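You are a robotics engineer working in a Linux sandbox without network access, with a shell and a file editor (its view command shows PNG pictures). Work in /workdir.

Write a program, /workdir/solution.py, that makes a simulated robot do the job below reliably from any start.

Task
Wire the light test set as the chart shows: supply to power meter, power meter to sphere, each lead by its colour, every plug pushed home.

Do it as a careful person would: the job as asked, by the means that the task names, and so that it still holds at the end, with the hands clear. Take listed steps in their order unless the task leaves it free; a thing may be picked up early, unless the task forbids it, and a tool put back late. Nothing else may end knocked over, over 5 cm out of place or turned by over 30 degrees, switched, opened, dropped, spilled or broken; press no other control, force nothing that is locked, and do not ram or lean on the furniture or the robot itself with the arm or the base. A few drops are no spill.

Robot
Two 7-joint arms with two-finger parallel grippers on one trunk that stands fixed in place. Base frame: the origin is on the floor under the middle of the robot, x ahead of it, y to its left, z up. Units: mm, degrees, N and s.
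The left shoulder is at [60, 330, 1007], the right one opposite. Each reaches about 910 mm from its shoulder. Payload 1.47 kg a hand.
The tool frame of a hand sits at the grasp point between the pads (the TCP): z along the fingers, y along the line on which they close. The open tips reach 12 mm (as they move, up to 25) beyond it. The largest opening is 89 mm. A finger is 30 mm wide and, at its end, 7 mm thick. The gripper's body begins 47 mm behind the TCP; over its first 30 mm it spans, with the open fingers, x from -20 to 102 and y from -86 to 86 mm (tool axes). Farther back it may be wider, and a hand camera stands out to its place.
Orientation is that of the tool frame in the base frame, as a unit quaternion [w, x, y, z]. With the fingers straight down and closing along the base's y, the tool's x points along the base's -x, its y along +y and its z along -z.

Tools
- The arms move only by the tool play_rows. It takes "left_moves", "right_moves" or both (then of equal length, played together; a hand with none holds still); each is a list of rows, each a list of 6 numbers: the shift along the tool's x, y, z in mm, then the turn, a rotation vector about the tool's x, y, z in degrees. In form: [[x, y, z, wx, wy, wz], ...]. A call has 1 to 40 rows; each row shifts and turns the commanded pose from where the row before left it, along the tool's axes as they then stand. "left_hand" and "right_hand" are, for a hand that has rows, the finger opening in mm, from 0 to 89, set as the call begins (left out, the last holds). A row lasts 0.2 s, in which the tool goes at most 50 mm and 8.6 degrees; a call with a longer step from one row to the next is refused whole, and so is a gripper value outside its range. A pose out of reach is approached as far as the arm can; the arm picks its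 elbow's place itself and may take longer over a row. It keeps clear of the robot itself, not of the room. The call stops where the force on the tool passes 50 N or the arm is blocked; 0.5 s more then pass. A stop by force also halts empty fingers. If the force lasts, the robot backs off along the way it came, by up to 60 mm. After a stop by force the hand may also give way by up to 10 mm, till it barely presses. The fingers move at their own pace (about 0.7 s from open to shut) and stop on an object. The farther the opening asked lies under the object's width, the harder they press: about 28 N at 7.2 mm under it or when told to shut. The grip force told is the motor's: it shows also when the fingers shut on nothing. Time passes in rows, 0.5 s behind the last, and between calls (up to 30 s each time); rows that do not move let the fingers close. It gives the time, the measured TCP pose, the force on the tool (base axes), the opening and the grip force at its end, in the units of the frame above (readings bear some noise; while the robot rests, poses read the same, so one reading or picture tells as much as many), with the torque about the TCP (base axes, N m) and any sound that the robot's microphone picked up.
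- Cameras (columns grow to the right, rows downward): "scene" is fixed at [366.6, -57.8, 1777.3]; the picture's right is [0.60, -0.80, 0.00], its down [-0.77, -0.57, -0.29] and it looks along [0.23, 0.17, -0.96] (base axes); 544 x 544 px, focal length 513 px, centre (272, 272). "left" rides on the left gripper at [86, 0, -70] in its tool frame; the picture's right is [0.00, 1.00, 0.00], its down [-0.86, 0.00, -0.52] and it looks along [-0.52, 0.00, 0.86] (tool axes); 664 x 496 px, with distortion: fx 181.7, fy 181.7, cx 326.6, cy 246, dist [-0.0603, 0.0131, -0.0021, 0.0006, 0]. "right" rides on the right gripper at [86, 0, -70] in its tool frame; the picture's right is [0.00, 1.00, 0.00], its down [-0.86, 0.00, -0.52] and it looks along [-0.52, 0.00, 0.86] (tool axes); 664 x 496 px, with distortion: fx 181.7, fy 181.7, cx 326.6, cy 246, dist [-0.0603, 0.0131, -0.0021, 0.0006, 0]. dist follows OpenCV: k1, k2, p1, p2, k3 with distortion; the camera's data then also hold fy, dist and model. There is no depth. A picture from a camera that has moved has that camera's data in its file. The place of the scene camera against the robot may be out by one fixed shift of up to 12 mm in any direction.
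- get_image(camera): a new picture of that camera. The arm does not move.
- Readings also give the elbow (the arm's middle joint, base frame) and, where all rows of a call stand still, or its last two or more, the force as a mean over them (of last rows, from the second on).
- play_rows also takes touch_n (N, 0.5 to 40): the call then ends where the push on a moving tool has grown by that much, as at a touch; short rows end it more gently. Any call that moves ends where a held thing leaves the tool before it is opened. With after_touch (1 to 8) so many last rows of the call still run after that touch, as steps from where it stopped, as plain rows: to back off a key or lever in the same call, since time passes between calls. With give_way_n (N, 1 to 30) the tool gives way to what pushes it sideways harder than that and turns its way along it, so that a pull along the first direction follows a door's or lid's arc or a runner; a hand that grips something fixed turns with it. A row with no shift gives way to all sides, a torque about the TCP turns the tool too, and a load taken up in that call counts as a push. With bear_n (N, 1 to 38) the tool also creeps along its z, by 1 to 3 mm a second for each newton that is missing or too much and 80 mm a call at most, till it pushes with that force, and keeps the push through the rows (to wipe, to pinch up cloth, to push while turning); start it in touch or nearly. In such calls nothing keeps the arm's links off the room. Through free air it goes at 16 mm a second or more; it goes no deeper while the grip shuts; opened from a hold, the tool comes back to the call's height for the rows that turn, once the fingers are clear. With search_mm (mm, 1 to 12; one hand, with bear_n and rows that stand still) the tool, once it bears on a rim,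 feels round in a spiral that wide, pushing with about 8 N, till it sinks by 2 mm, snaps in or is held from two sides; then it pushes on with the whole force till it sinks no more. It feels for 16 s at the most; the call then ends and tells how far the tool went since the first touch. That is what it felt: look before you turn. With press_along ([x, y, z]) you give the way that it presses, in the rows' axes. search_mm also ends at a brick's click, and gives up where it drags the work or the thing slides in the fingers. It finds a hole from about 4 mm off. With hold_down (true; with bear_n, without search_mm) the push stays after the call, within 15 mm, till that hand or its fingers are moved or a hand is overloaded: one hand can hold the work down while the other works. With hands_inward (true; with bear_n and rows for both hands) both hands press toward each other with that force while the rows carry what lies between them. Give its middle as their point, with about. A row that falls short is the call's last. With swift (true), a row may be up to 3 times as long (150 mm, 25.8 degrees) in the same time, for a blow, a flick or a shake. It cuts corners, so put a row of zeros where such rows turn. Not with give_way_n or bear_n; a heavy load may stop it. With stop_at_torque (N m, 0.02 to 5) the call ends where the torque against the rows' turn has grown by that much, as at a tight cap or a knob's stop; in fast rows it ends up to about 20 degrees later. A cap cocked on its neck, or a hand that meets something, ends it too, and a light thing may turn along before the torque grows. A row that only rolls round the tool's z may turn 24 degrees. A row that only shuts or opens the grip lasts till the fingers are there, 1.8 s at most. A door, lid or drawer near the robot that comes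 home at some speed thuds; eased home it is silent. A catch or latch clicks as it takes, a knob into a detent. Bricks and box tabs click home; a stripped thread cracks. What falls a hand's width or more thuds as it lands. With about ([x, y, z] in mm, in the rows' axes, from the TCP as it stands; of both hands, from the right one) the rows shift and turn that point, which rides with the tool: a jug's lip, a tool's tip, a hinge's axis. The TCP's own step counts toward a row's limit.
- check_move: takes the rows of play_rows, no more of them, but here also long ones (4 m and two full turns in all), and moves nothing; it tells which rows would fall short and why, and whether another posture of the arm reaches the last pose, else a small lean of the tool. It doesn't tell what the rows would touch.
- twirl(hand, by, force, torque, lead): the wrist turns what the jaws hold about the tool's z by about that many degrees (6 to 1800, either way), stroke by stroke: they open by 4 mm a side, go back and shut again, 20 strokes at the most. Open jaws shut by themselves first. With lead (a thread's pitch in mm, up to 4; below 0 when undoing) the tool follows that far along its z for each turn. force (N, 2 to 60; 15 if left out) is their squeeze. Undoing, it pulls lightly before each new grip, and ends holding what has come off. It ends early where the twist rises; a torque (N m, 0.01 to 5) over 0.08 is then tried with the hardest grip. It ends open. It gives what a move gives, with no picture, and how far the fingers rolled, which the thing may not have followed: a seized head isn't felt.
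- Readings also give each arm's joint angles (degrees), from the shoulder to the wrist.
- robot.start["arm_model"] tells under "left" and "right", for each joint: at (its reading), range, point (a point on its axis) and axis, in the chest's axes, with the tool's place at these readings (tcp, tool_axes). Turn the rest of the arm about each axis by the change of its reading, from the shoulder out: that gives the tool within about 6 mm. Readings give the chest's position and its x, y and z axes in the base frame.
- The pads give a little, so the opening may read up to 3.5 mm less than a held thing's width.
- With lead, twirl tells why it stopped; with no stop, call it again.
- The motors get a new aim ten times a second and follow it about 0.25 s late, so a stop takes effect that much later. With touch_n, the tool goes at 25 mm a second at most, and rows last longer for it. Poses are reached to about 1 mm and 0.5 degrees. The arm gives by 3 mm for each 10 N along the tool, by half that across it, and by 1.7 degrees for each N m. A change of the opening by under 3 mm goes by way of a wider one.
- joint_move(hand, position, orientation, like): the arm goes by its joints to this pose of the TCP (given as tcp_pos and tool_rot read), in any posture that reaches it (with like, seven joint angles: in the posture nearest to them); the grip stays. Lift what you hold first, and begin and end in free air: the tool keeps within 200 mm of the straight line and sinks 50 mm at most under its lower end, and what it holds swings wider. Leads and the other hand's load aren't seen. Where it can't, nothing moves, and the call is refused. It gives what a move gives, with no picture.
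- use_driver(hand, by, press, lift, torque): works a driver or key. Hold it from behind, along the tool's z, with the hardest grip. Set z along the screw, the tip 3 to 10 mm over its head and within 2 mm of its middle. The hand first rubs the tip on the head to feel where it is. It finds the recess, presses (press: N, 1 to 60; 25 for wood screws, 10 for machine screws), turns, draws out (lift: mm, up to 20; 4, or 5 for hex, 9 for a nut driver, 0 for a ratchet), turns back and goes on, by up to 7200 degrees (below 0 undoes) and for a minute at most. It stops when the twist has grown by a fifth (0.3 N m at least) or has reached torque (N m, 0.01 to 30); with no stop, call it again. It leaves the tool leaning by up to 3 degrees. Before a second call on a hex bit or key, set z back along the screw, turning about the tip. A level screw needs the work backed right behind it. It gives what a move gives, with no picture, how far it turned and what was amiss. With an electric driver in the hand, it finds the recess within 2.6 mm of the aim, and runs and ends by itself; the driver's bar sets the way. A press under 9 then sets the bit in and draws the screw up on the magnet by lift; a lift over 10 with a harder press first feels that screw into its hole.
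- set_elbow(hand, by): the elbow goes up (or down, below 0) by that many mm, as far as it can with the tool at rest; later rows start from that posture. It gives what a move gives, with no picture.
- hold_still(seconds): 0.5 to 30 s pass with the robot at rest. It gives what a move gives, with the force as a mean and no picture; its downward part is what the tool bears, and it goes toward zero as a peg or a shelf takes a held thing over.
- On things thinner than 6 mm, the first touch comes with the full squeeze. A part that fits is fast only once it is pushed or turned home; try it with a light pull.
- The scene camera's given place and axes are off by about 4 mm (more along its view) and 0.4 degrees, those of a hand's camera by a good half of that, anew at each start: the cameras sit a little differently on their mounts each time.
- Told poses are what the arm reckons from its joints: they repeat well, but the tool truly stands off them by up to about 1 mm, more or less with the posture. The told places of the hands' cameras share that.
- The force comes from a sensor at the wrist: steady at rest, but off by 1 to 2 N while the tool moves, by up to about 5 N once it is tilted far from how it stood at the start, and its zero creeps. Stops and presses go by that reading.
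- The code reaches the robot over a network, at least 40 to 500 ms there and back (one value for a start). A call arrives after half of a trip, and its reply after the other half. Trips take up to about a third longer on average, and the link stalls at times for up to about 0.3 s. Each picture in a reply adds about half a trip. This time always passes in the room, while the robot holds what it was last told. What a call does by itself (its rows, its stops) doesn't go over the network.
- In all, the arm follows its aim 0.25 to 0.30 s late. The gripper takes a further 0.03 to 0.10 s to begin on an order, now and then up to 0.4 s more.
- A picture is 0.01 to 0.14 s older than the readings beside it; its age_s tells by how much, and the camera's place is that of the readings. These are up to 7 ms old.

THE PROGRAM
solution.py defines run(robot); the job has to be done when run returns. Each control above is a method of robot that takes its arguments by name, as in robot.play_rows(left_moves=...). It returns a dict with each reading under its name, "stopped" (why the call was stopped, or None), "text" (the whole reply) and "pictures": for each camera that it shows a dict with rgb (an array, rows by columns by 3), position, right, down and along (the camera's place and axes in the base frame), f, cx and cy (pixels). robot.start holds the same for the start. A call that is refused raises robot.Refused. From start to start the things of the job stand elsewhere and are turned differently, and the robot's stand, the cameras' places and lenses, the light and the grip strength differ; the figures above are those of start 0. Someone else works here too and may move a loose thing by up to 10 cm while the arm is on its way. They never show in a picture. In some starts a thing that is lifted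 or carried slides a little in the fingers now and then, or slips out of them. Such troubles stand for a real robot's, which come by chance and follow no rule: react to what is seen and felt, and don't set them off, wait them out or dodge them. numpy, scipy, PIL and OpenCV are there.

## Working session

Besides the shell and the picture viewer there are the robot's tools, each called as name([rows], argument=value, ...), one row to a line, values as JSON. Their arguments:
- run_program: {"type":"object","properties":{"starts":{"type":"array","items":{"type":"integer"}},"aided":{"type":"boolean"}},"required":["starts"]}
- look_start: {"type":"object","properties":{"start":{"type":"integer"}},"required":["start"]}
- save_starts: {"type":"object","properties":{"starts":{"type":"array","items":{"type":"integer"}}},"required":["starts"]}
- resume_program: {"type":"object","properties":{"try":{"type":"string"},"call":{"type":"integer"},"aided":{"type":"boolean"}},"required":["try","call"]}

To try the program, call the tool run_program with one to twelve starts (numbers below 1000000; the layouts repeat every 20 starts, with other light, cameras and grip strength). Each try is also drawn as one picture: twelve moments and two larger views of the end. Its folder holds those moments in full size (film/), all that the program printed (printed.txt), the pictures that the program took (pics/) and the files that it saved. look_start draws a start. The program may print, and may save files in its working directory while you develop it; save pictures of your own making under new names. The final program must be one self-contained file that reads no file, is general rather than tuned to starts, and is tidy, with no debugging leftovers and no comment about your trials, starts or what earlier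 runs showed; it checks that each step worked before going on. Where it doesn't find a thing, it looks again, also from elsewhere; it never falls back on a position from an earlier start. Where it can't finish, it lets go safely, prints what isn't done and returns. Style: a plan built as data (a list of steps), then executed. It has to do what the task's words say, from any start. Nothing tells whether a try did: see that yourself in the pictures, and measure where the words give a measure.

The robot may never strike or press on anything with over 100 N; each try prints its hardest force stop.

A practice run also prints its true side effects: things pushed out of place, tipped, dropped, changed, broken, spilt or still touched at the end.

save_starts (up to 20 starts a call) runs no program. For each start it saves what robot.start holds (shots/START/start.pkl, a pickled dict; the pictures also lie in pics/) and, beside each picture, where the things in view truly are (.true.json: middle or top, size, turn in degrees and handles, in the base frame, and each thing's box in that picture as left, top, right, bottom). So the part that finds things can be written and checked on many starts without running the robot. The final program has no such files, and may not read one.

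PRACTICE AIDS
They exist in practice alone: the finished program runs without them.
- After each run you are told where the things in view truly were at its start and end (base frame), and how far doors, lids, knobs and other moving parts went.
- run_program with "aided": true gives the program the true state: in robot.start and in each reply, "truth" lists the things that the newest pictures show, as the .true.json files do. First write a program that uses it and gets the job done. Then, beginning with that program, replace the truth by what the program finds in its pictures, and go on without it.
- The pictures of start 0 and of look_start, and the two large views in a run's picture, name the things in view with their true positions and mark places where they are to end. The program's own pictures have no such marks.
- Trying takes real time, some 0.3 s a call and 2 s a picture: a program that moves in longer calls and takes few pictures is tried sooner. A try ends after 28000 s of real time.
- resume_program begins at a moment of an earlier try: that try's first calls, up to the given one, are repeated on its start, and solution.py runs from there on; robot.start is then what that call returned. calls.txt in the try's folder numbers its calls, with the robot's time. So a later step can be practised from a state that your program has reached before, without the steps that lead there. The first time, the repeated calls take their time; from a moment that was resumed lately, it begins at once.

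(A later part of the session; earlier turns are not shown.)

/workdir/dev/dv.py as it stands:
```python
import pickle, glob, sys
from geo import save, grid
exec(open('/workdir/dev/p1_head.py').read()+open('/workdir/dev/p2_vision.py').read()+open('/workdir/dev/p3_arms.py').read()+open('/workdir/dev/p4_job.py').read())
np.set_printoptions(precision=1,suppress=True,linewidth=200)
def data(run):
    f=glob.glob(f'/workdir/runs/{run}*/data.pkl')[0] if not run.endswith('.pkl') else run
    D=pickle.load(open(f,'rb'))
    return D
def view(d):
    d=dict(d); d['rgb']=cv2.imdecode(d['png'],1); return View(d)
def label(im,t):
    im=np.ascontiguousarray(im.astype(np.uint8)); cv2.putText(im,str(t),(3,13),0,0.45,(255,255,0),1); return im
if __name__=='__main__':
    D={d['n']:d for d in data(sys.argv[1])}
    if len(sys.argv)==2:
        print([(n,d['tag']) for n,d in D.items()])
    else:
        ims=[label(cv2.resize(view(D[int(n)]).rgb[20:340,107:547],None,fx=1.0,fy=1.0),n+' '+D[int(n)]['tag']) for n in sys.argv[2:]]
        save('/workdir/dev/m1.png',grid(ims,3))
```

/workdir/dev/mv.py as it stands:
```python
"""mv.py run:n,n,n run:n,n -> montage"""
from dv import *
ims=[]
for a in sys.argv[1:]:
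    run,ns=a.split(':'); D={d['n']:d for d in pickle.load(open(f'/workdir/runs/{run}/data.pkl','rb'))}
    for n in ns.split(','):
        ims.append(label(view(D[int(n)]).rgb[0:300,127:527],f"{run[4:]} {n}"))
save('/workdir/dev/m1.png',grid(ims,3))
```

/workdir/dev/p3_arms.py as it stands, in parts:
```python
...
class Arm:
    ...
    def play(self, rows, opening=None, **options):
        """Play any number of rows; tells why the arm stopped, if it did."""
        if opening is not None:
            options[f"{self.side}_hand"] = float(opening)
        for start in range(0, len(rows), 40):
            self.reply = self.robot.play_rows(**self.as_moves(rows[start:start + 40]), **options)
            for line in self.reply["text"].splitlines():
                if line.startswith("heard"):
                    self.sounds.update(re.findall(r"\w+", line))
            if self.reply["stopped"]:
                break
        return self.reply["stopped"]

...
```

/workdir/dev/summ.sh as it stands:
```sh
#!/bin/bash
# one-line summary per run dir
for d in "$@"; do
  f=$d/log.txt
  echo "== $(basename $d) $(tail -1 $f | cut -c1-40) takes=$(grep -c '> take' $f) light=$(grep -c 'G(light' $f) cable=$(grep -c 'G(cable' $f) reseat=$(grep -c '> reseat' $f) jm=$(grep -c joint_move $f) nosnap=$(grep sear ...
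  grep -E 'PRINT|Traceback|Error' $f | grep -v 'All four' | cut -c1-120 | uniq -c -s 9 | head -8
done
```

run_program(starts=[8,13,15,16,17,18,19,7], aided=true)

```text
start 8: the program ran to its end; ended at 460 s after 222 calls; force stops 0; side effects: none; picture: runs/011_start8/film.png
truly, at the start (base frame, mm): red lead middle [436.0, 287.0, 742.0]; red plug middle [550.0, 329.0, 747.0], turned -91.0 degrees; red plug middle [548.0, 231.0, 747.0], turned -98.0 degrees; black lead middle [417.0, 174.0, 742.0]; black plug middle [542.0, 182.0, 747.0], turned -103.0 degrees; black plug middle [507.0, 89.0, 747.0], turned -111.0 degrees; yellow lead middle [413.0, -61.0, 743.0]; yellow plug middle [509.0, 20.0, 747.0], turned -75.0 degrees; yellow plug middle [536.0, -77.0, 747.0], turned -73.0 degrees; blue lead middle [383.0, -149.0, 743.0]; blue plug middle [518.0, -162.0, 747.0], turned -108.0 degrees; blue plug middle [454.0, -231.0, 747.0], turned -112.0 degrees
truly, at the end (base frame, mm): red lead middle [494.0, 227.0, 760.0]; red plug middle [602.0, 310.0, 780.0], turned -90.0 degrees; red plug middle [602.0, 145.0, 780.0], turned -90.0 degrees; black lead middle [494.0, 168.0, 760.0]; black plug middle [602.0, 250.0, 780.0], turned -90.0 degrees; black plug middle [602.0, 90.0, 780.0], turned -90.0 degrees; yellow lead middle [513.0, -89.0, 766.0]; yellow plug middle [602.0, 10.0, 780.0], turned -90.0 degrees; yellow plug middle [601.0, -210.0, 780.0], turned -91.0 degrees; blue lead middle [557.0, -46.0, 770.0]; blue plug middle [602.0, -45.0, 780.0], turned -90.0 degrees; blue plug middle [602.0, -150.0, 780.0], turned -90.0 degrees
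All four leads are wired as the chart shows.

start 13: the program ran to its end; ended at 545 s after 249 calls; force stops 0; side effects: none; picture: runs/011_start13/film.png
truly, at the start (base frame, mm): red lead middle [464.0, 206.0, 742.0]; red plug middle [586.0, 233.0, 747.0], turned -102.0 degrees; red plug middle [566.0, 135.0, 747.0], turned -102.0 degrees; black lead middle [479.0, 11.0, 742.0]; black plug middle [596.0, 55.0, 747.0], turned -93.0 degrees; black plug middle [590.0, -45.0, 747.0], turned -93.0 degrees; yellow lead middle [442.0, -27.0, 743.0]; yellow plug middle [561.0, 6.0, 747.0], turned -98.0 degrees; yellow plug middle [548.0, -93.0, 747.0], turned -98.0 degrees; blue lead middle [488.0, -311.0, 742.0]; blue plug middle [595.0, -248.0, 747.0], turned -83.0 degrees; blue plug middle [607.0, -347.0, 747.0], turned -83.0 degrees
truly, at the end (base frame, mm): red lead middle [553.0, 136.0, 796.0]; red plug middle [652.0, 210.0, 780.0], turned -89.0 degrees; red plug middle [651.0, 45.0, 780.0], turned -90.0 degrees; black lead middle [544.0, 67.0, 759.0]; black plug middle [652.0, 150.0, 780.0], turned -90.0 degrees; black plug middle [652.0, -10.0, 780.0], turned -90.0 degrees; yellow lead middle [550.0, -201.0, 763.0]; yellow plug middle [652.0, -90.0, 780.0], turned -90.0 degrees; yellow plug middle [652.0, -310.0, 780.0], turned -90.0 degrees; blue lead middle [541.0, -193.0, 758.0]; blue plug middle [652.0, -145.0, 780.0], turned -90.0 degrees; blue plug middle [652.0, -250.0, 780.0], turned -90.0 degrees
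All four leads are wired as the chart shows.

start 15: the program ran to its end; ended at 466 s after 205 calls; force stops 0; side effects: none; picture: runs/011_start15/film.png
truly, at the start (base frame, mm): red lead middle [394.0, 224.0, 742.0]; red plug middle [501.0, 289.0, 747.0], turned -83.0 degrees; red plug middle [513.0, 189.0, 747.0], turned -83.0 degrees; black lead middle [416.0, 85.0, 742.0]; black plug middle [538.0, 63.0, 747.0], turned -124.0 degrees; black plug middle [483.0, -20.0, 747.0], turned -124.0 degrees; yellow lead middle [444.0, -119.0, 742.0]; yellow plug middle [567.0, -96.0, 747.0], turned -104.0 degrees; yellow plug middle [543.0, -194.0, 747.0], turned -104.0 degrees; blue lead middle [405.0, -347.0, 742.0]; blue plug middle [496.0, -262.0, 747.0], turned -71.0 degrees; blue plug middle [529.0, -357.0, 747.0], turned -71.0 degrees
truly, at the end (base frame, mm): red lead middle [494.0, 126.0, 761.0]; red plug middle [602.0, 210.0, 780.0], turned -89.0 degrees; red plug middle [602.0, 45.0, 780.0], turned -90.0 degrees; black lead middle [494.0, 68.0, 760.0]; black plug middle [602.0, 150.0, 780.0], turned -90.0 degrees; black plug middle [602.0, -10.0, 780.0], turned -90.0 degrees; yellow lead middle [501.0, -200.0, 760.0]; yellow plug middle [602.0, -90.0, 780.0], turned -90.0 degrees; yellow plug middle [602.0, -310.0, 780.0], turned -90.0 degrees; blue lead middle [490.0, -194.0, 759.0]; blue plug middle [602.0, -145.0, 780.0], turned -90.0 degrees; blue plug middle [602.0, -250.0, 780.0], turned -90.0 degrees
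All four leads are wired as the chart shows.

start 16: the program ran to its end; ended at 415 s after 207 calls; force stops 0; side effects: none; picture: runs/011_start16/film.png
truly, at the start (base frame, mm): red lead middle [488.0, 290.0, 742.0]; red plug middle [603.0, 334.0, 747.0], turned -92.0 degrees; red plug middle [599.0, 262.0, 747.0], turned -76.0 degrees; black lead middle [536.0, 180.0, 742.0]; black plug middle [661.0, 182.0, 747.0], turned -113.0 degrees; black plug middle [621.0, 91.0, 747.0], turned -113.0 degrees; yellow lead middle [480.0, 45.0, 742.0]; yellow plug middle [603.0, 28.0, 747.0], turned -122.0 degrees; yellow plug middle [550.0, -57.0, 747.0], turned -122.0 degrees; blue lead middle [490.0, -248.0, 742.0]; blue plug middle [587.0, -171.0, 747.0], turned -75.0 degrees; blue plug middle [613.0, -268.0, 747.0], turned -75.0 degrees
truly, at the end (base frame, mm): red lead middle [594.0, 228.0, 760.0]; red plug middle [702.0, 310.0, 780.0], turned -90.0 degrees; red plug middle [702.0, 145.0, 780.0], turned -90.0 degrees; black lead middle [594.0, 167.0, 760.0]; black plug middle [702.0, 250.0, 780.0], turned -90.0 degrees; black plug middle [702.0, 90.0, 780.0], turned -90.0 degrees; yellow lead middle [601.0, -99.0, 759.0]; yellow plug middle [702.0, 10.0, 780.0], turned -90.0 degrees; yellow plug middle [702.0, -210.0, 780.0], turned -90.0 degrees; blue lead middle [591.0, -103.0, 760.0]; blue plug middle [702.0, -45.0, 780.0], turned -90.0 degrees; blue plug middle [702.0, -150.0, 780.0], turned -90.0 degrees
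All four leads are wired as the chart shows.

start 17: the program ran to its end; ended at 482 s after 221 calls; force stops 0; side effects: none; picture: runs/011_start17/film.png
truly, at the start (base frame, mm): red lead middle [369.0, 192.0, 742.0]; red plug middle [487.0, 227.0, 747.0], turned -97.0 degrees; red plug middle [476.0, 127.0, 747.0], turned -98.0 degrees; black lead middle [471.0, 109.0, 742.0]; black plug middle [595.0, 97.0, 747.0], turned -119.0 degrees; black plug middle [546.0, 10.0, 747.0], turned -119.0 degrees; yellow lead middle [434.0, -143.0, 743.0]; yellow plug middle [554.0, -111.0, 747.0], turned -99.0 degrees; yellow plug middle [538.0, -210.0, 747.0], turned -98.0 degrees; blue lead middle [422.0, -240.0, 743.0]; blue plug middle [543.0, -254.0, 747.0], turned -124.0 degrees; blue plug middle [493.0, -344.0, 747.0], turned -121.0 degrees
truly, at the end (base frame, mm): red lead middle [544.0, 128.0, 761.0]; red plug middle [652.0, 210.0, 780.0], turned -90.0 degrees; red plug middle [652.0, 45.0, 780.0], turned -90.0 degrees; black lead middle [544.0, 74.0, 759.0]; black plug middle [652.0, 150.0, 780.0], turned -90.0 degrees; black plug middle [652.0, -10.0, 780.0], turned -90.0 degrees; yellow lead middle [551.0, -199.0, 761.0]; yellow plug middle [652.0, -90.0, 780.0], turned -90.0 degrees; yellow plug middle [652.0, -310.0, 780.0], turned -90.0 degrees; blue lead middle [541.0, -191.0, 759.0]; blue plug middle [652.0, -145.0, 780.0], turned -90.0 degrees; blue plug middle [652.0, -250.0, 780.0], turned -90.0 degrees
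All four leads are wired as the chart shows.

start 18: the program ran to its end; ended at 460 s after 201 calls; force stops 0; side effects: none; picture: runs/011_start18/film.png
truly, at the start (base frame, mm): red lead middle [506.0, 162.0, 742.0]; red plug middle [620.0, 213.0, 747.0], turned -90.0 degrees; red plug middle [620.0, 113.0, 747.0], turned -90.0 degrees; black lead middle [447.0, 62.0, 744.0]; black plug middle [572.0, 57.0, 747.0], turned -116.0 degrees; black plug middle [525.0, -35.0, 747.0], turned -117.0 degrees; yellow lead middle [483.0, -47.0, 742.0]; yellow plug middle [605.0, -56.0, 747.0], turned -119.0 degrees; yellow plug middle [560.0, -145.0, 747.0], turned -119.0 degrees; blue lead middle [398.0, -273.0, 742.0]; blue plug middle [522.0, -272.0, 747.0], turned -114.0 degrees; blue plug middle [482.0, -364.0, 747.0], turned -114.0 degrees
truly, at the end (base frame, mm): red lead middle [544.0, 78.0, 760.0]; red plug middle [652.0, 160.0, 780.0], turned -90.0 degrees; red plug middle [652.0, -5.0, 780.0], turned -90.0 degrees; black lead middle [544.0, 17.0, 759.0]; black plug middle [652.0, 100.0, 780.0], turned -90.0 degrees; black plug middle [652.0, -60.0, 780.0], turned -90.0 degrees; yellow lead middle [551.0, -250.0, 763.0]; yellow plug middle [652.0, -140.0, 780.0], turned -90.0 degrees; yellow plug middle [652.0, -360.0, 780.0], turned -90.0 degrees; blue lead middle [541.0, -249.0, 758.0]; blue plug middle [652.0, -195.0, 780.0], turned -90.0 degrees; blue plug middle [652.0, -300.0, 780.0], turned -90.0 degrees
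All four leads are wired as the chart shows.

start 19: the program ran to its end; ended at 403 s after 187 calls; force stops 0; side effects: none; picture: runs/011_start19/film.png
truly, at the start (base frame, mm): red lead middle [321.0, 150.0, 742.0]; red plug middle [402.0, 244.0, 747.0], turned -64.0 degrees; red plug middle [445.0, 154.0, 747.0], turned -66.0 degrees; black lead middle [419.0, 145.0, 743.0]; black plug middle [543.0, 166.0, 747.0], turned -103.0 degrees; black plug middle [517.0, 69.0, 747.0], turned -106.0 degrees; yellow lead middle [383.0, -43.0, 742.0]; yellow plug middle [496.0, 7.0, 747.0], turned -90.0 degrees; yellow plug middle [496.0, -93.0, 747.0], turned -90.0 degrees; blue lead middle [392.0, -271.0, 742.0]; blue plug middle [483.0, -187.0, 747.0], turned -71.0 degrees; blue plug middle [515.0, -281.0, 747.0], turned -71.0 degrees
truly, at the end (base frame, mm): red lead middle [494.0, 229.0, 760.0]; red plug middle [602.0, 310.0, 780.0], turned -90.0 degrees; red plug middle [602.0, 145.0, 780.0], turned -90.0 degrees; black lead middle [493.0, 172.0, 760.0]; black plug middle [602.0, 250.0, 780.0], turned -90.0 degrees; black plug middle [602.0, 90.0, 780.0], turned -90.0 degrees; yellow lead middle [501.0, -99.0, 762.0]; yellow plug middle [602.0, 10.0, 780.0], turned -90.0 degrees; yellow plug middle [602.0, -210.0, 780.0], turned -90.0 degrees; blue lead middle [491.0, -102.0, 759.0]; blue plug middle [602.0, -45.0, 780.0], turned -90.0 degrees; blue plug middle [602.0, -150.0, 780.0], turned -90.0 degrees
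All four leads are wired as the chart shows.

start 7: the program ran to its end; ended at 1933 s after 862 calls; force stops 0; side effects: none; picture: runs/011_start7/film.png
truly, at the start (base frame, mm): red lead middle [399.0, 157.0, 742.0]; red plug middle [521.0, 182.0, 747.0], turned -102.0 degrees; red plug middle [500.0, 85.0, 747.0], turned -102.0 degrees; black lead middle [490.0, -127.0, 743.0]; black plug middle [607.0, -84.0, 747.0], turned -93.0 degrees; black plug middle [601.0, -184.0, 747.0], turned -94.0 degrees; yellow lead middle [438.0, -190.0, 743.0]; yellow plug middle [552.0, -134.0, 747.0], turned -86.0 degrees; yellow plug middle [550.0, -235.0, 747.0], turned -87.0 degrees; blue lead middle [410.0, -283.0, 743.0]; blue plug middle [529.0, -305.0, 747.0], turned -124.0 degrees; blue plug middle [480.0, -389.0, 747.0], turned -124.0 degrees
truly, at the end (base frame, mm): red lead middle [544.0, 73.0, 760.0]; red plug middle [652.0, 160.0, 780.0], turned -90.0 degrees; red plug middle [652.0, -5.0, 780.0], turned -90.0 degrees; black lead middle [543.0, 20.0, 761.0]; black plug middle [652.0, 100.0, 780.0], turned -90.0 degrees; black plug middle [651.0, -60.0, 780.0], turned -90.0 degrees; yellow lead middle [558.0, -207.0, 759.0]; yellow plug middle [652.0, -140.0, 780.0], turned -90.0 degrees; yellow plug middle [546.0, -156.0, 750.0], turned 32.0 degrees; blue lead middle [542.0, -260.0, 757.0]; blue plug middle [652.0, -195.0, 780.0], turned -90.0 degrees; blue plug middle [651.0, -300.0, 780.0], turned -90.0 degrees
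Stopped: the tries are used up. Not done: wire the power meter to the sphere; look all leads over; clear the h
```

```bash
cd /workdir/runs; ../dev/summ.sh 011_start*; cat > ../dev/story.sh <<'E'
#!/bin/bash
grep -E 'choose_move G|PRINT|picture|> reseat' /workdir/runs/$1/log.txt | sed -E "s/ m[0-9.]+( err\([^)]*\))?//g; s/< choose_move //; s/ +/ /g; s/.*picture.* ([0-9]+)$/@\1/; s/PRINT Trying again//; s/stopped in row.*//" | tr '\n' ' ' | sed -E 's/ (\[ ?[0-9]+\.[0-9]\])/\n\1/g' | cut -c1-190
E
chmod +x ../dev/story.sh; ../dev/story.sh 011_start7 | sed -n 5,42p
```

```text
== 011_start13 [ 545.0] real seconds 489 takes=11 light=1 cable=0 reseat=0 jm=2 nosnap=0 falseshows=0
      1 [ 186.5] PRINT Trying again: the plug in the fingers is not black.
      1 [ 223.5] PRINT Trying again: the hand is caught in a cable.
      1 [ 436.1] PRINT Trying again: the fingers did not come down on the bench.
== 011_start15 [ 465.6] real seconds 382 takes=8 light=0 cable=0 reseat=0 jm=3 nosnap=0 falseshows=0
== 011_start16 [ 414.9] real seconds 363 takes=9 light=0 cable=1 reseat=0 jm=2 nosnap=0 falseshows=0
== 011_start17 [ 481.7] real seconds 406 takes=10 light=1 cable=0 reseat=0 jm=2 nosnap=0 falseshows=0
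      1 [ 185.5] PRINT Trying again: the fingers did not come down on the bench.
== 011_start18 [ 459.7] real seconds 392 takes=8 light=0 cable=0 reseat=0 jm=3 nosnap=1 falseshows=0
== 011_start19 [ 402.7] real seconds 345 takes=8 light=0 cable=0 reseat=0 jm=2 nosnap=0 falseshows=0
== 011_start7 [1933.0] real seconds 1561 takes=27 light=8 cable=4 reseat=17 jm=3 nosnap=17 falseshows=6
      1 [ 416.7] PRINT Trying again: the right arm stays 8 mm short of its aim.
      1 [ 437.0] PRINT Trying again: the right arm stays 5 mm short of its aim.
      1 [ 457.2] PRINT Trying again: the right arm stays 8 mm short of its aim.
      1 [ 477.2] PRINT Trying again: the right arm stays 10 mm short of its aim.
      2 [ 505.1] PRINT Trying again: the right arm was stopped: stopped in row 4 (right hand): the force on the tool changed by 
      1 [ 566.7] PRINT Trying again: the right arm was stopped: stopped in row 3 (right hand): the force on the tool changed by 
      1 [ 662.4] PRINT Trying again: the plug does not hold in meter IN N.
      1 [ 762.7] PRINT Trying again: the plug does not hold in supply L.
== 011_start8 [ 460.2] real seconds 416 takes=10 light=1 cable=0 reseat=0 jm=2 nosnap=0 falseshows=0
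      1 [ 351.7] PRINT Trying again: the right arm was stopped: stopped in row 12 (right hand): the force on the tool changed by
[ 188.9] G(firm o26 t10 a-5 c1.2 r0) cost 0 back 0 <black [ 597.8 -184.8 747.3] -24> to [585. -61.2 780.3] -0 @93 @102 @106 @110 @112
[ 254.2] G(firm o26 t10 a-5 c1.2 r0) cost 0 back 0 <yellow [ 552.2 -135.7 747.3] 2> to [ 584.6 -141.2 780.3] -0 @121 @131 @133
[ 305.0] G(firm o26 t10 a-5 c1.2 r0) cost 0 back 0 <blue [ 526.8 -306.2 747.9] -35> to [ 584.3 -196.2 780.9] -0 @141 @151 @153
[ 359.6] G(firm o26 t10 a-5 c1.2 r0) cost 0 back 0 <blue [ 477.2 -391.8 747.9] -54> to [ 583.7 -301.2 780.9] -0 @161 @171 @173 @175 @177
[ 410.4] G(firm o18 t10 a-5 c1.2 r0) cost 141 back 0 <yellow [ 626. -213.1 747.9] -25> to [ 583.4 -361.2 780.9] -0
[ 416.7] : the right arm stays 8 mm short of its aim. @184 @186 @188 @190
[ 430.7] G(light o20 t14 a6 c4.8 r0) cost 238 back 0 <yellow [ 629.5 -211.6 747.9] -18> to [ 533.1 -360. 759.9] -0
[ 437.0] : the right arm stays 5 mm short of its aim. @197 @199 @201 @203
[ 450.7] G(light o20 t14 a-14 c4.8 r0) cost 333 back 0 <yellow [ 629.4 -210.2 747.9] -17> to [ 533. -361.3 759.9] -0
[ 457.2] : the right arm stays 8 mm short of its aim. @210 @212 @214 @216
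[ 470.5] G(firm o18 t15 a-12 c1.2 r0) cost 288 back 0 <yellow [ 629.4 -210.2 747.9] -15> to [ 583.4 -361.2 780.9] -0
[ 477.2] : the right arm stays 10 mm short of its aim. @224 @226 @228 @230
[ 491.9] G(cable o17 t2 a0 c0.5 r0) cost 476 back 0 <yellow [ 552.5 -202.5 742.9] 14> to [ 394.1 -240.9 745.9] 14
[ 505.1] : the right arm was stopped:  @244 @246 @248 @250
[ 523.9] G(cable o17 t2 a0 c0.5 r0) cost 460 back 0 <yellow [ 540.1 -208.2 742.9] 19> to [ 390.6 -259.1 745.9] 19
[ 537.3] : the right arm was stopped:  @262 @264 @266 @268
[ 555.1] G(light o26 t4 a6 c4.8 r0) cost 235 back 0 <yellow [ 627. -192. 747.9] 4> to [ 533.8 -360.2 759.9] 0
[ 566.7] : the right arm was stopped:  @280
[ 584.7] > reseat meter IN L @293 @295
[ 628.8] > reseat meter IN N
[ 662.4] : the plug does not hold in meter IN N. @309
[ 682.0] > reseat meter IN L @323 @325 @327 @331
[ 736.2] > reseat supply L
[ 762.7] : the plug does not hold in supply L. @340
[ 770.4] > reseat supply L @354
[ 813.5] > reseat supply N @369 @371 @373 @375
[ 868.8] G(firm o26 t15 a-12 c1.2 r0) cost 9 back 0 <black [599.6 -61.7 747.9] -6> to [585. -61.2 780.9] -0 @383 @393
[ 908.3] > reseat meter OUT L
[ 941.6] : the plug does not hold in meter OUT L. @407
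[ 961.6] > reseat meter IN L @420
[1003.6] > reseat meter IN N @436
[1052.0] > reseat supply L
[1085.2] : the plug does not hold in supply L. @450
[1106.2] > reseat meter IN L @463
[1148.2] > reseat meter IN N @480 @482 @484 @486
[1211.2] > reseat supply N
[1245.2] : the plug does not hold in supply N. @500
[1265.5] > reseat meter IN L
```

```bash
cd /workdir/runs; f(){ sed 's/play_rows//; s/J \[.*\]//; s/stopped in row/stop/; s/(.* hand).*asked//' | cut -c1-150; }; grep -B3 'pop' 011_start7/log.txt | grep '#' | head -20 | f; echo; grep -A9 -m1 '584.7\] > reseat' 011_start7/log.txt | f;  grep -A22 -m1 '410.4\] > take' 011_start7/log.txt | grep '#'| head -6 | f; cd ../dev; python mv.py 011_start7:110,131,151,171,175,266 011_start13:82,$(../dev/story.sh 011_start13 | grep -A3 'not black' | grep -o '@[0-9]*' | head -2 | tr -d '@' | paste -sd,); ../dev/story.sh 011_start13 | sed -n 4,12p
```

```text
[ 566.7]     #274  r 19 {'touch_n': 7.0} p [ 631.7 -196.9  772.9] ytr [ 3.   3.2 -0.2] F [ 0.1 -2.4 -1.8] w 14.0  stop 3 (right hand): the force on th
[ 574.2]     #275  r 34 {'touch_n': 13.0} p [ 580.4 -194.6  773.6] ytr [ 3.2  3.3 -0.2] F [ 0.  -0.1 -0.7] w 14.0   heard: pop
[ 655.5]     #300  r 5 {'bear_n': 26.0} p [637.1 -61.6 798.6] ytr [-0.6  8.6  2.3] F [-23.4  -8.6   3.6] w 14.0  
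[ 657.5]     #301  r 6 {} p [636.9 -62.  798.4] ytr [-0.2  9.2  2.8] F [-8.  -3.1 -1.3] w 14.0  
[ 658.6]     #302  r 2 {} p [636.8 -62.1 798.4] ytr [-0.2  9.5  2.8] F [-2.1 -1.9 -3.4] w 14.0  
[ 662.4]     #303  r 15 {'touch_n': 13.0} p [615.8 -60.4 800.4] ytr [-0.3 10.   3. ] F [-0.2  0.4 -0.9] w 14.0   heard: pop
[ 934.8]     #398  r 5 {'bear_n': 26.0} p [ 634.3 -142.6  800.3] ytr [0.  8.4 3.2] F [-23.8  -4.5   4.2] w 14.0  
[ 936.8]     #399  r 6 {} p [ 634.3 -142.9  800.1] ytr [-0.1  9.1  3.7] F [-4.8  0.3 -2.3] w 13.6  
[ 937.9]     #400  r 2 {} p [ 634.2 -143.   800.2] ytr [-0.   9.2  3.9] F [-1.9  0.8 -3. ] w 13.6  
[ 941.6]     #401  r 15 {'touch_n': 13.0} p [ 614.4 -144.5  800.9] ytr [-0.3  9.9  3.7] F [ 0.1  0.4 -0.9] w 14.0   heard: pop
[1078.4]     #441  l 5 {'bear_n': 26.0} p [639.6 156.5 803.5] ytr [-0.3  8.6  4.7] F [-23.9   8.9   9.3] w 13.6  
[1080.3]     #442  l 6 {} p [639.1 156.9 803.5] ytr [-0.3  9.9  4.4] F [-5.2  4.6  3.8] w 13.2  
[1081.4]     #443  l 2 {} p [639.1 157.  803.7] ytr [-0.4 10.1  4.3] F [-2.   3.6  2.7] w 13.2  
[1085.2]     #444  l 15 {'touch_n': 13.0} p [617.6 155.6 803.6] ytr [-0.3 10.1  3.9] F [0.1 0.2 0.5] w 13.2   heard: pop
[1238.6]     #491  l 5 {'bear_n': 26.0} p [639.6  98.8 800. ] ytr [-0.2  8.   2.4] F [-22.3  11.5   3.3] w 14.0  
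[1240.5]     #492  l 6 {} p [639.3  99.1 799.6] ytr [-0.1  8.9  2. ] F [-4.1  6.1 -2. ] w 14.0  
[1241.5]     #493  l 1 {} p [639.2  99.2 799.5] ytr [-0.2  9.1  1.9] F [ 0.1  4.5 -4.9] w 14.0  
[1245.2]     #494  l 15 {'touch_n': 13.0} p [618.1  94.5 803.3] ytr [-0.7  9.7  1.4] F [0.4 0.  0.5] w 14.0   heard: pop
[1292.3]     #505  l 5 {'bear_n': 26.0} p [637.5  -7.1 800.1] ytr [0.6 7.5 3.5] F [-24.2  11.1   6.2] w 14.0  
[1294.2]     #506  l 6 {} p [637.2  -6.8 799.7] ytr [0.4 8.  3.1] F [-6.1  5.   0.2] w 14.0  

[ 584.7] > reseat meter IN L
[ 587.1]     #281  r 6 {'right_hand': 26.0} p [631.5  -7.  822.1] ytr [-0.3 10.1  0. ] F [ 0.2  0.  -0.3] w 25.6  
[ 590.6]     #282  r 14 {'touch_n': 3.0} p [632.3  -6.9 802.7] ytr [-0.3 10.1  0. ] F [-0.1  0.  -0.4] w 25.6  
[ 592.2]     #283  r 3 {'right_hand': 0.0} p [632.   -6.5 802.8] ytr [-0.1 10.2 -0.1] F [-1.4  2.1 -0.5] w 13.6  
[ 592.2] > push_home meter IN L
[ 609.5]     #284  r 5 {'bear_n': 18.0, 'search_mm': 5.0} p [633.4  -7.2 800.9] ytr [-0.  10.1  2.1] F [-11.4  -1.7   6.9] w 13.6 
[ 611.2]     #285  r 5 {'bear_n': 26.0} p [636.1  -7.  799.3] ytr [-0.1  9.2  1.7] F [-23.7  -6.1   8.8] w 14.0  
[ 613.1]     #286  r 6 {} p [635.9  -7.  799. ] ytr [-0.3  9.8  2.1] F [-8.1 -0.2  4.2] w 13.6  
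[ 614.2]     #287  r 2 {} p [635.7  -7.2 798.8] ytr [-0.3 10.1  2.2] F [-0.2  3.3  1.5] w 13.6  
[ 616.2]     #288  r 15 {'touch_n': 13.0} p [635.1  -7.7 799.3] ytr [-0.2 10.4  2.3] F [-1.2  0.8  1.8] w 14.0  stop 6 (right hand): the force on the 
[ 414.2]     #179  r 7 {'right_hand': 18.0} p [ 618.5 -210.1  828.5] ytr [-24.8   9.9   0.2] F [ 0.   0.  -0.6] w 17.6  
[ 415.6]     #180  r 3 {} p [ 620.4 -207.2  797.2] ytr [-24.7  10.7   0.5] F [-1.4  1.1 11. ] w 18.8  
[ 416.7]     #181  r 2 {} p [ 620.8 -206.5  795.8] ytr [-24.9  10.5   0.9] F [ 0.1  2.9 19.6] w 19.2  
[ 422.2]     #182  r 5 {'touch_n': 7.0} p [ 587.  -209.8  888. ] ytr [-24.9   9.5  -1.5] F [-0.1  0.  -0.8] w 17.6  
[ 424.1]     #183  r 6 {'right_hand': 26.0} p [ 606.8 -212.6  900.7] ytr [-0.5  4.9  0.1] F [ 0.1  0.3 -0.1] w 25.6  
[ 426.3]     #185  r 3 {'right_hand': 26.0} p [ 624.6 -211.8  856.8] ytr [-0.5  2.1  0. ] F [ 0.3 -0.1 -0.3] w 25.6  
[ 120.6] G(firm o26 t10 a-5 c1.2 r0) cost 0 back 0 <red [562.1 132.3 746.6] -6> to [580.9 46.2 779.6] 0 @70 @80 @82 @84 @86
[ 166.0] G(firm o21 t10 a-5 c1.2 r0) cost 309 back 37 <black [593.6 55.8 746.6] -9> to [580.7 151.2 779.6] 0 @94
[ 186.5] : the plug in the fingers is not black.
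[ 223.5] : the hand is caught in a cable. @106 @108
[ 227.1] G(firm o26 t10 a-5 c1.2 r0) cost 0 back 0 <black [580.4 151.7 746.6] 5> to [580.7 151.2 779.6] 0 @116 @126 @131 @133
[ 279.6] G(firm o26 t10 a-5 c1.2 r0) cost 0 back 0 <blue [ 592.6 -247.8 746.8] 7> to [ 581.3 -143.8 779.8] 0 @141 @150 @152
[ 322.3] G(firm o26 t10 a-5 c1.2 r0) cost 0 back 0 <blue [ 605. -346.1 746.8] -17> to [ 581.6 -248.8 779.8] 0 @160 @169 @171
[ 364.3] G(firm o26 t10 a-5 c1.2 r0) cost 0 back 0 <yellow [544.1 -92.8 746.9] -8> to [ 581.7 -308.8 779.9] 0 @179 @188 @190
[ 427.0] G(firm o26 t10 a-5 c1.2 r0) cost 2 back 0 <yellow [544.7 14.6 746.9] 59> to [581.2 -88.8 779.9] 0
```

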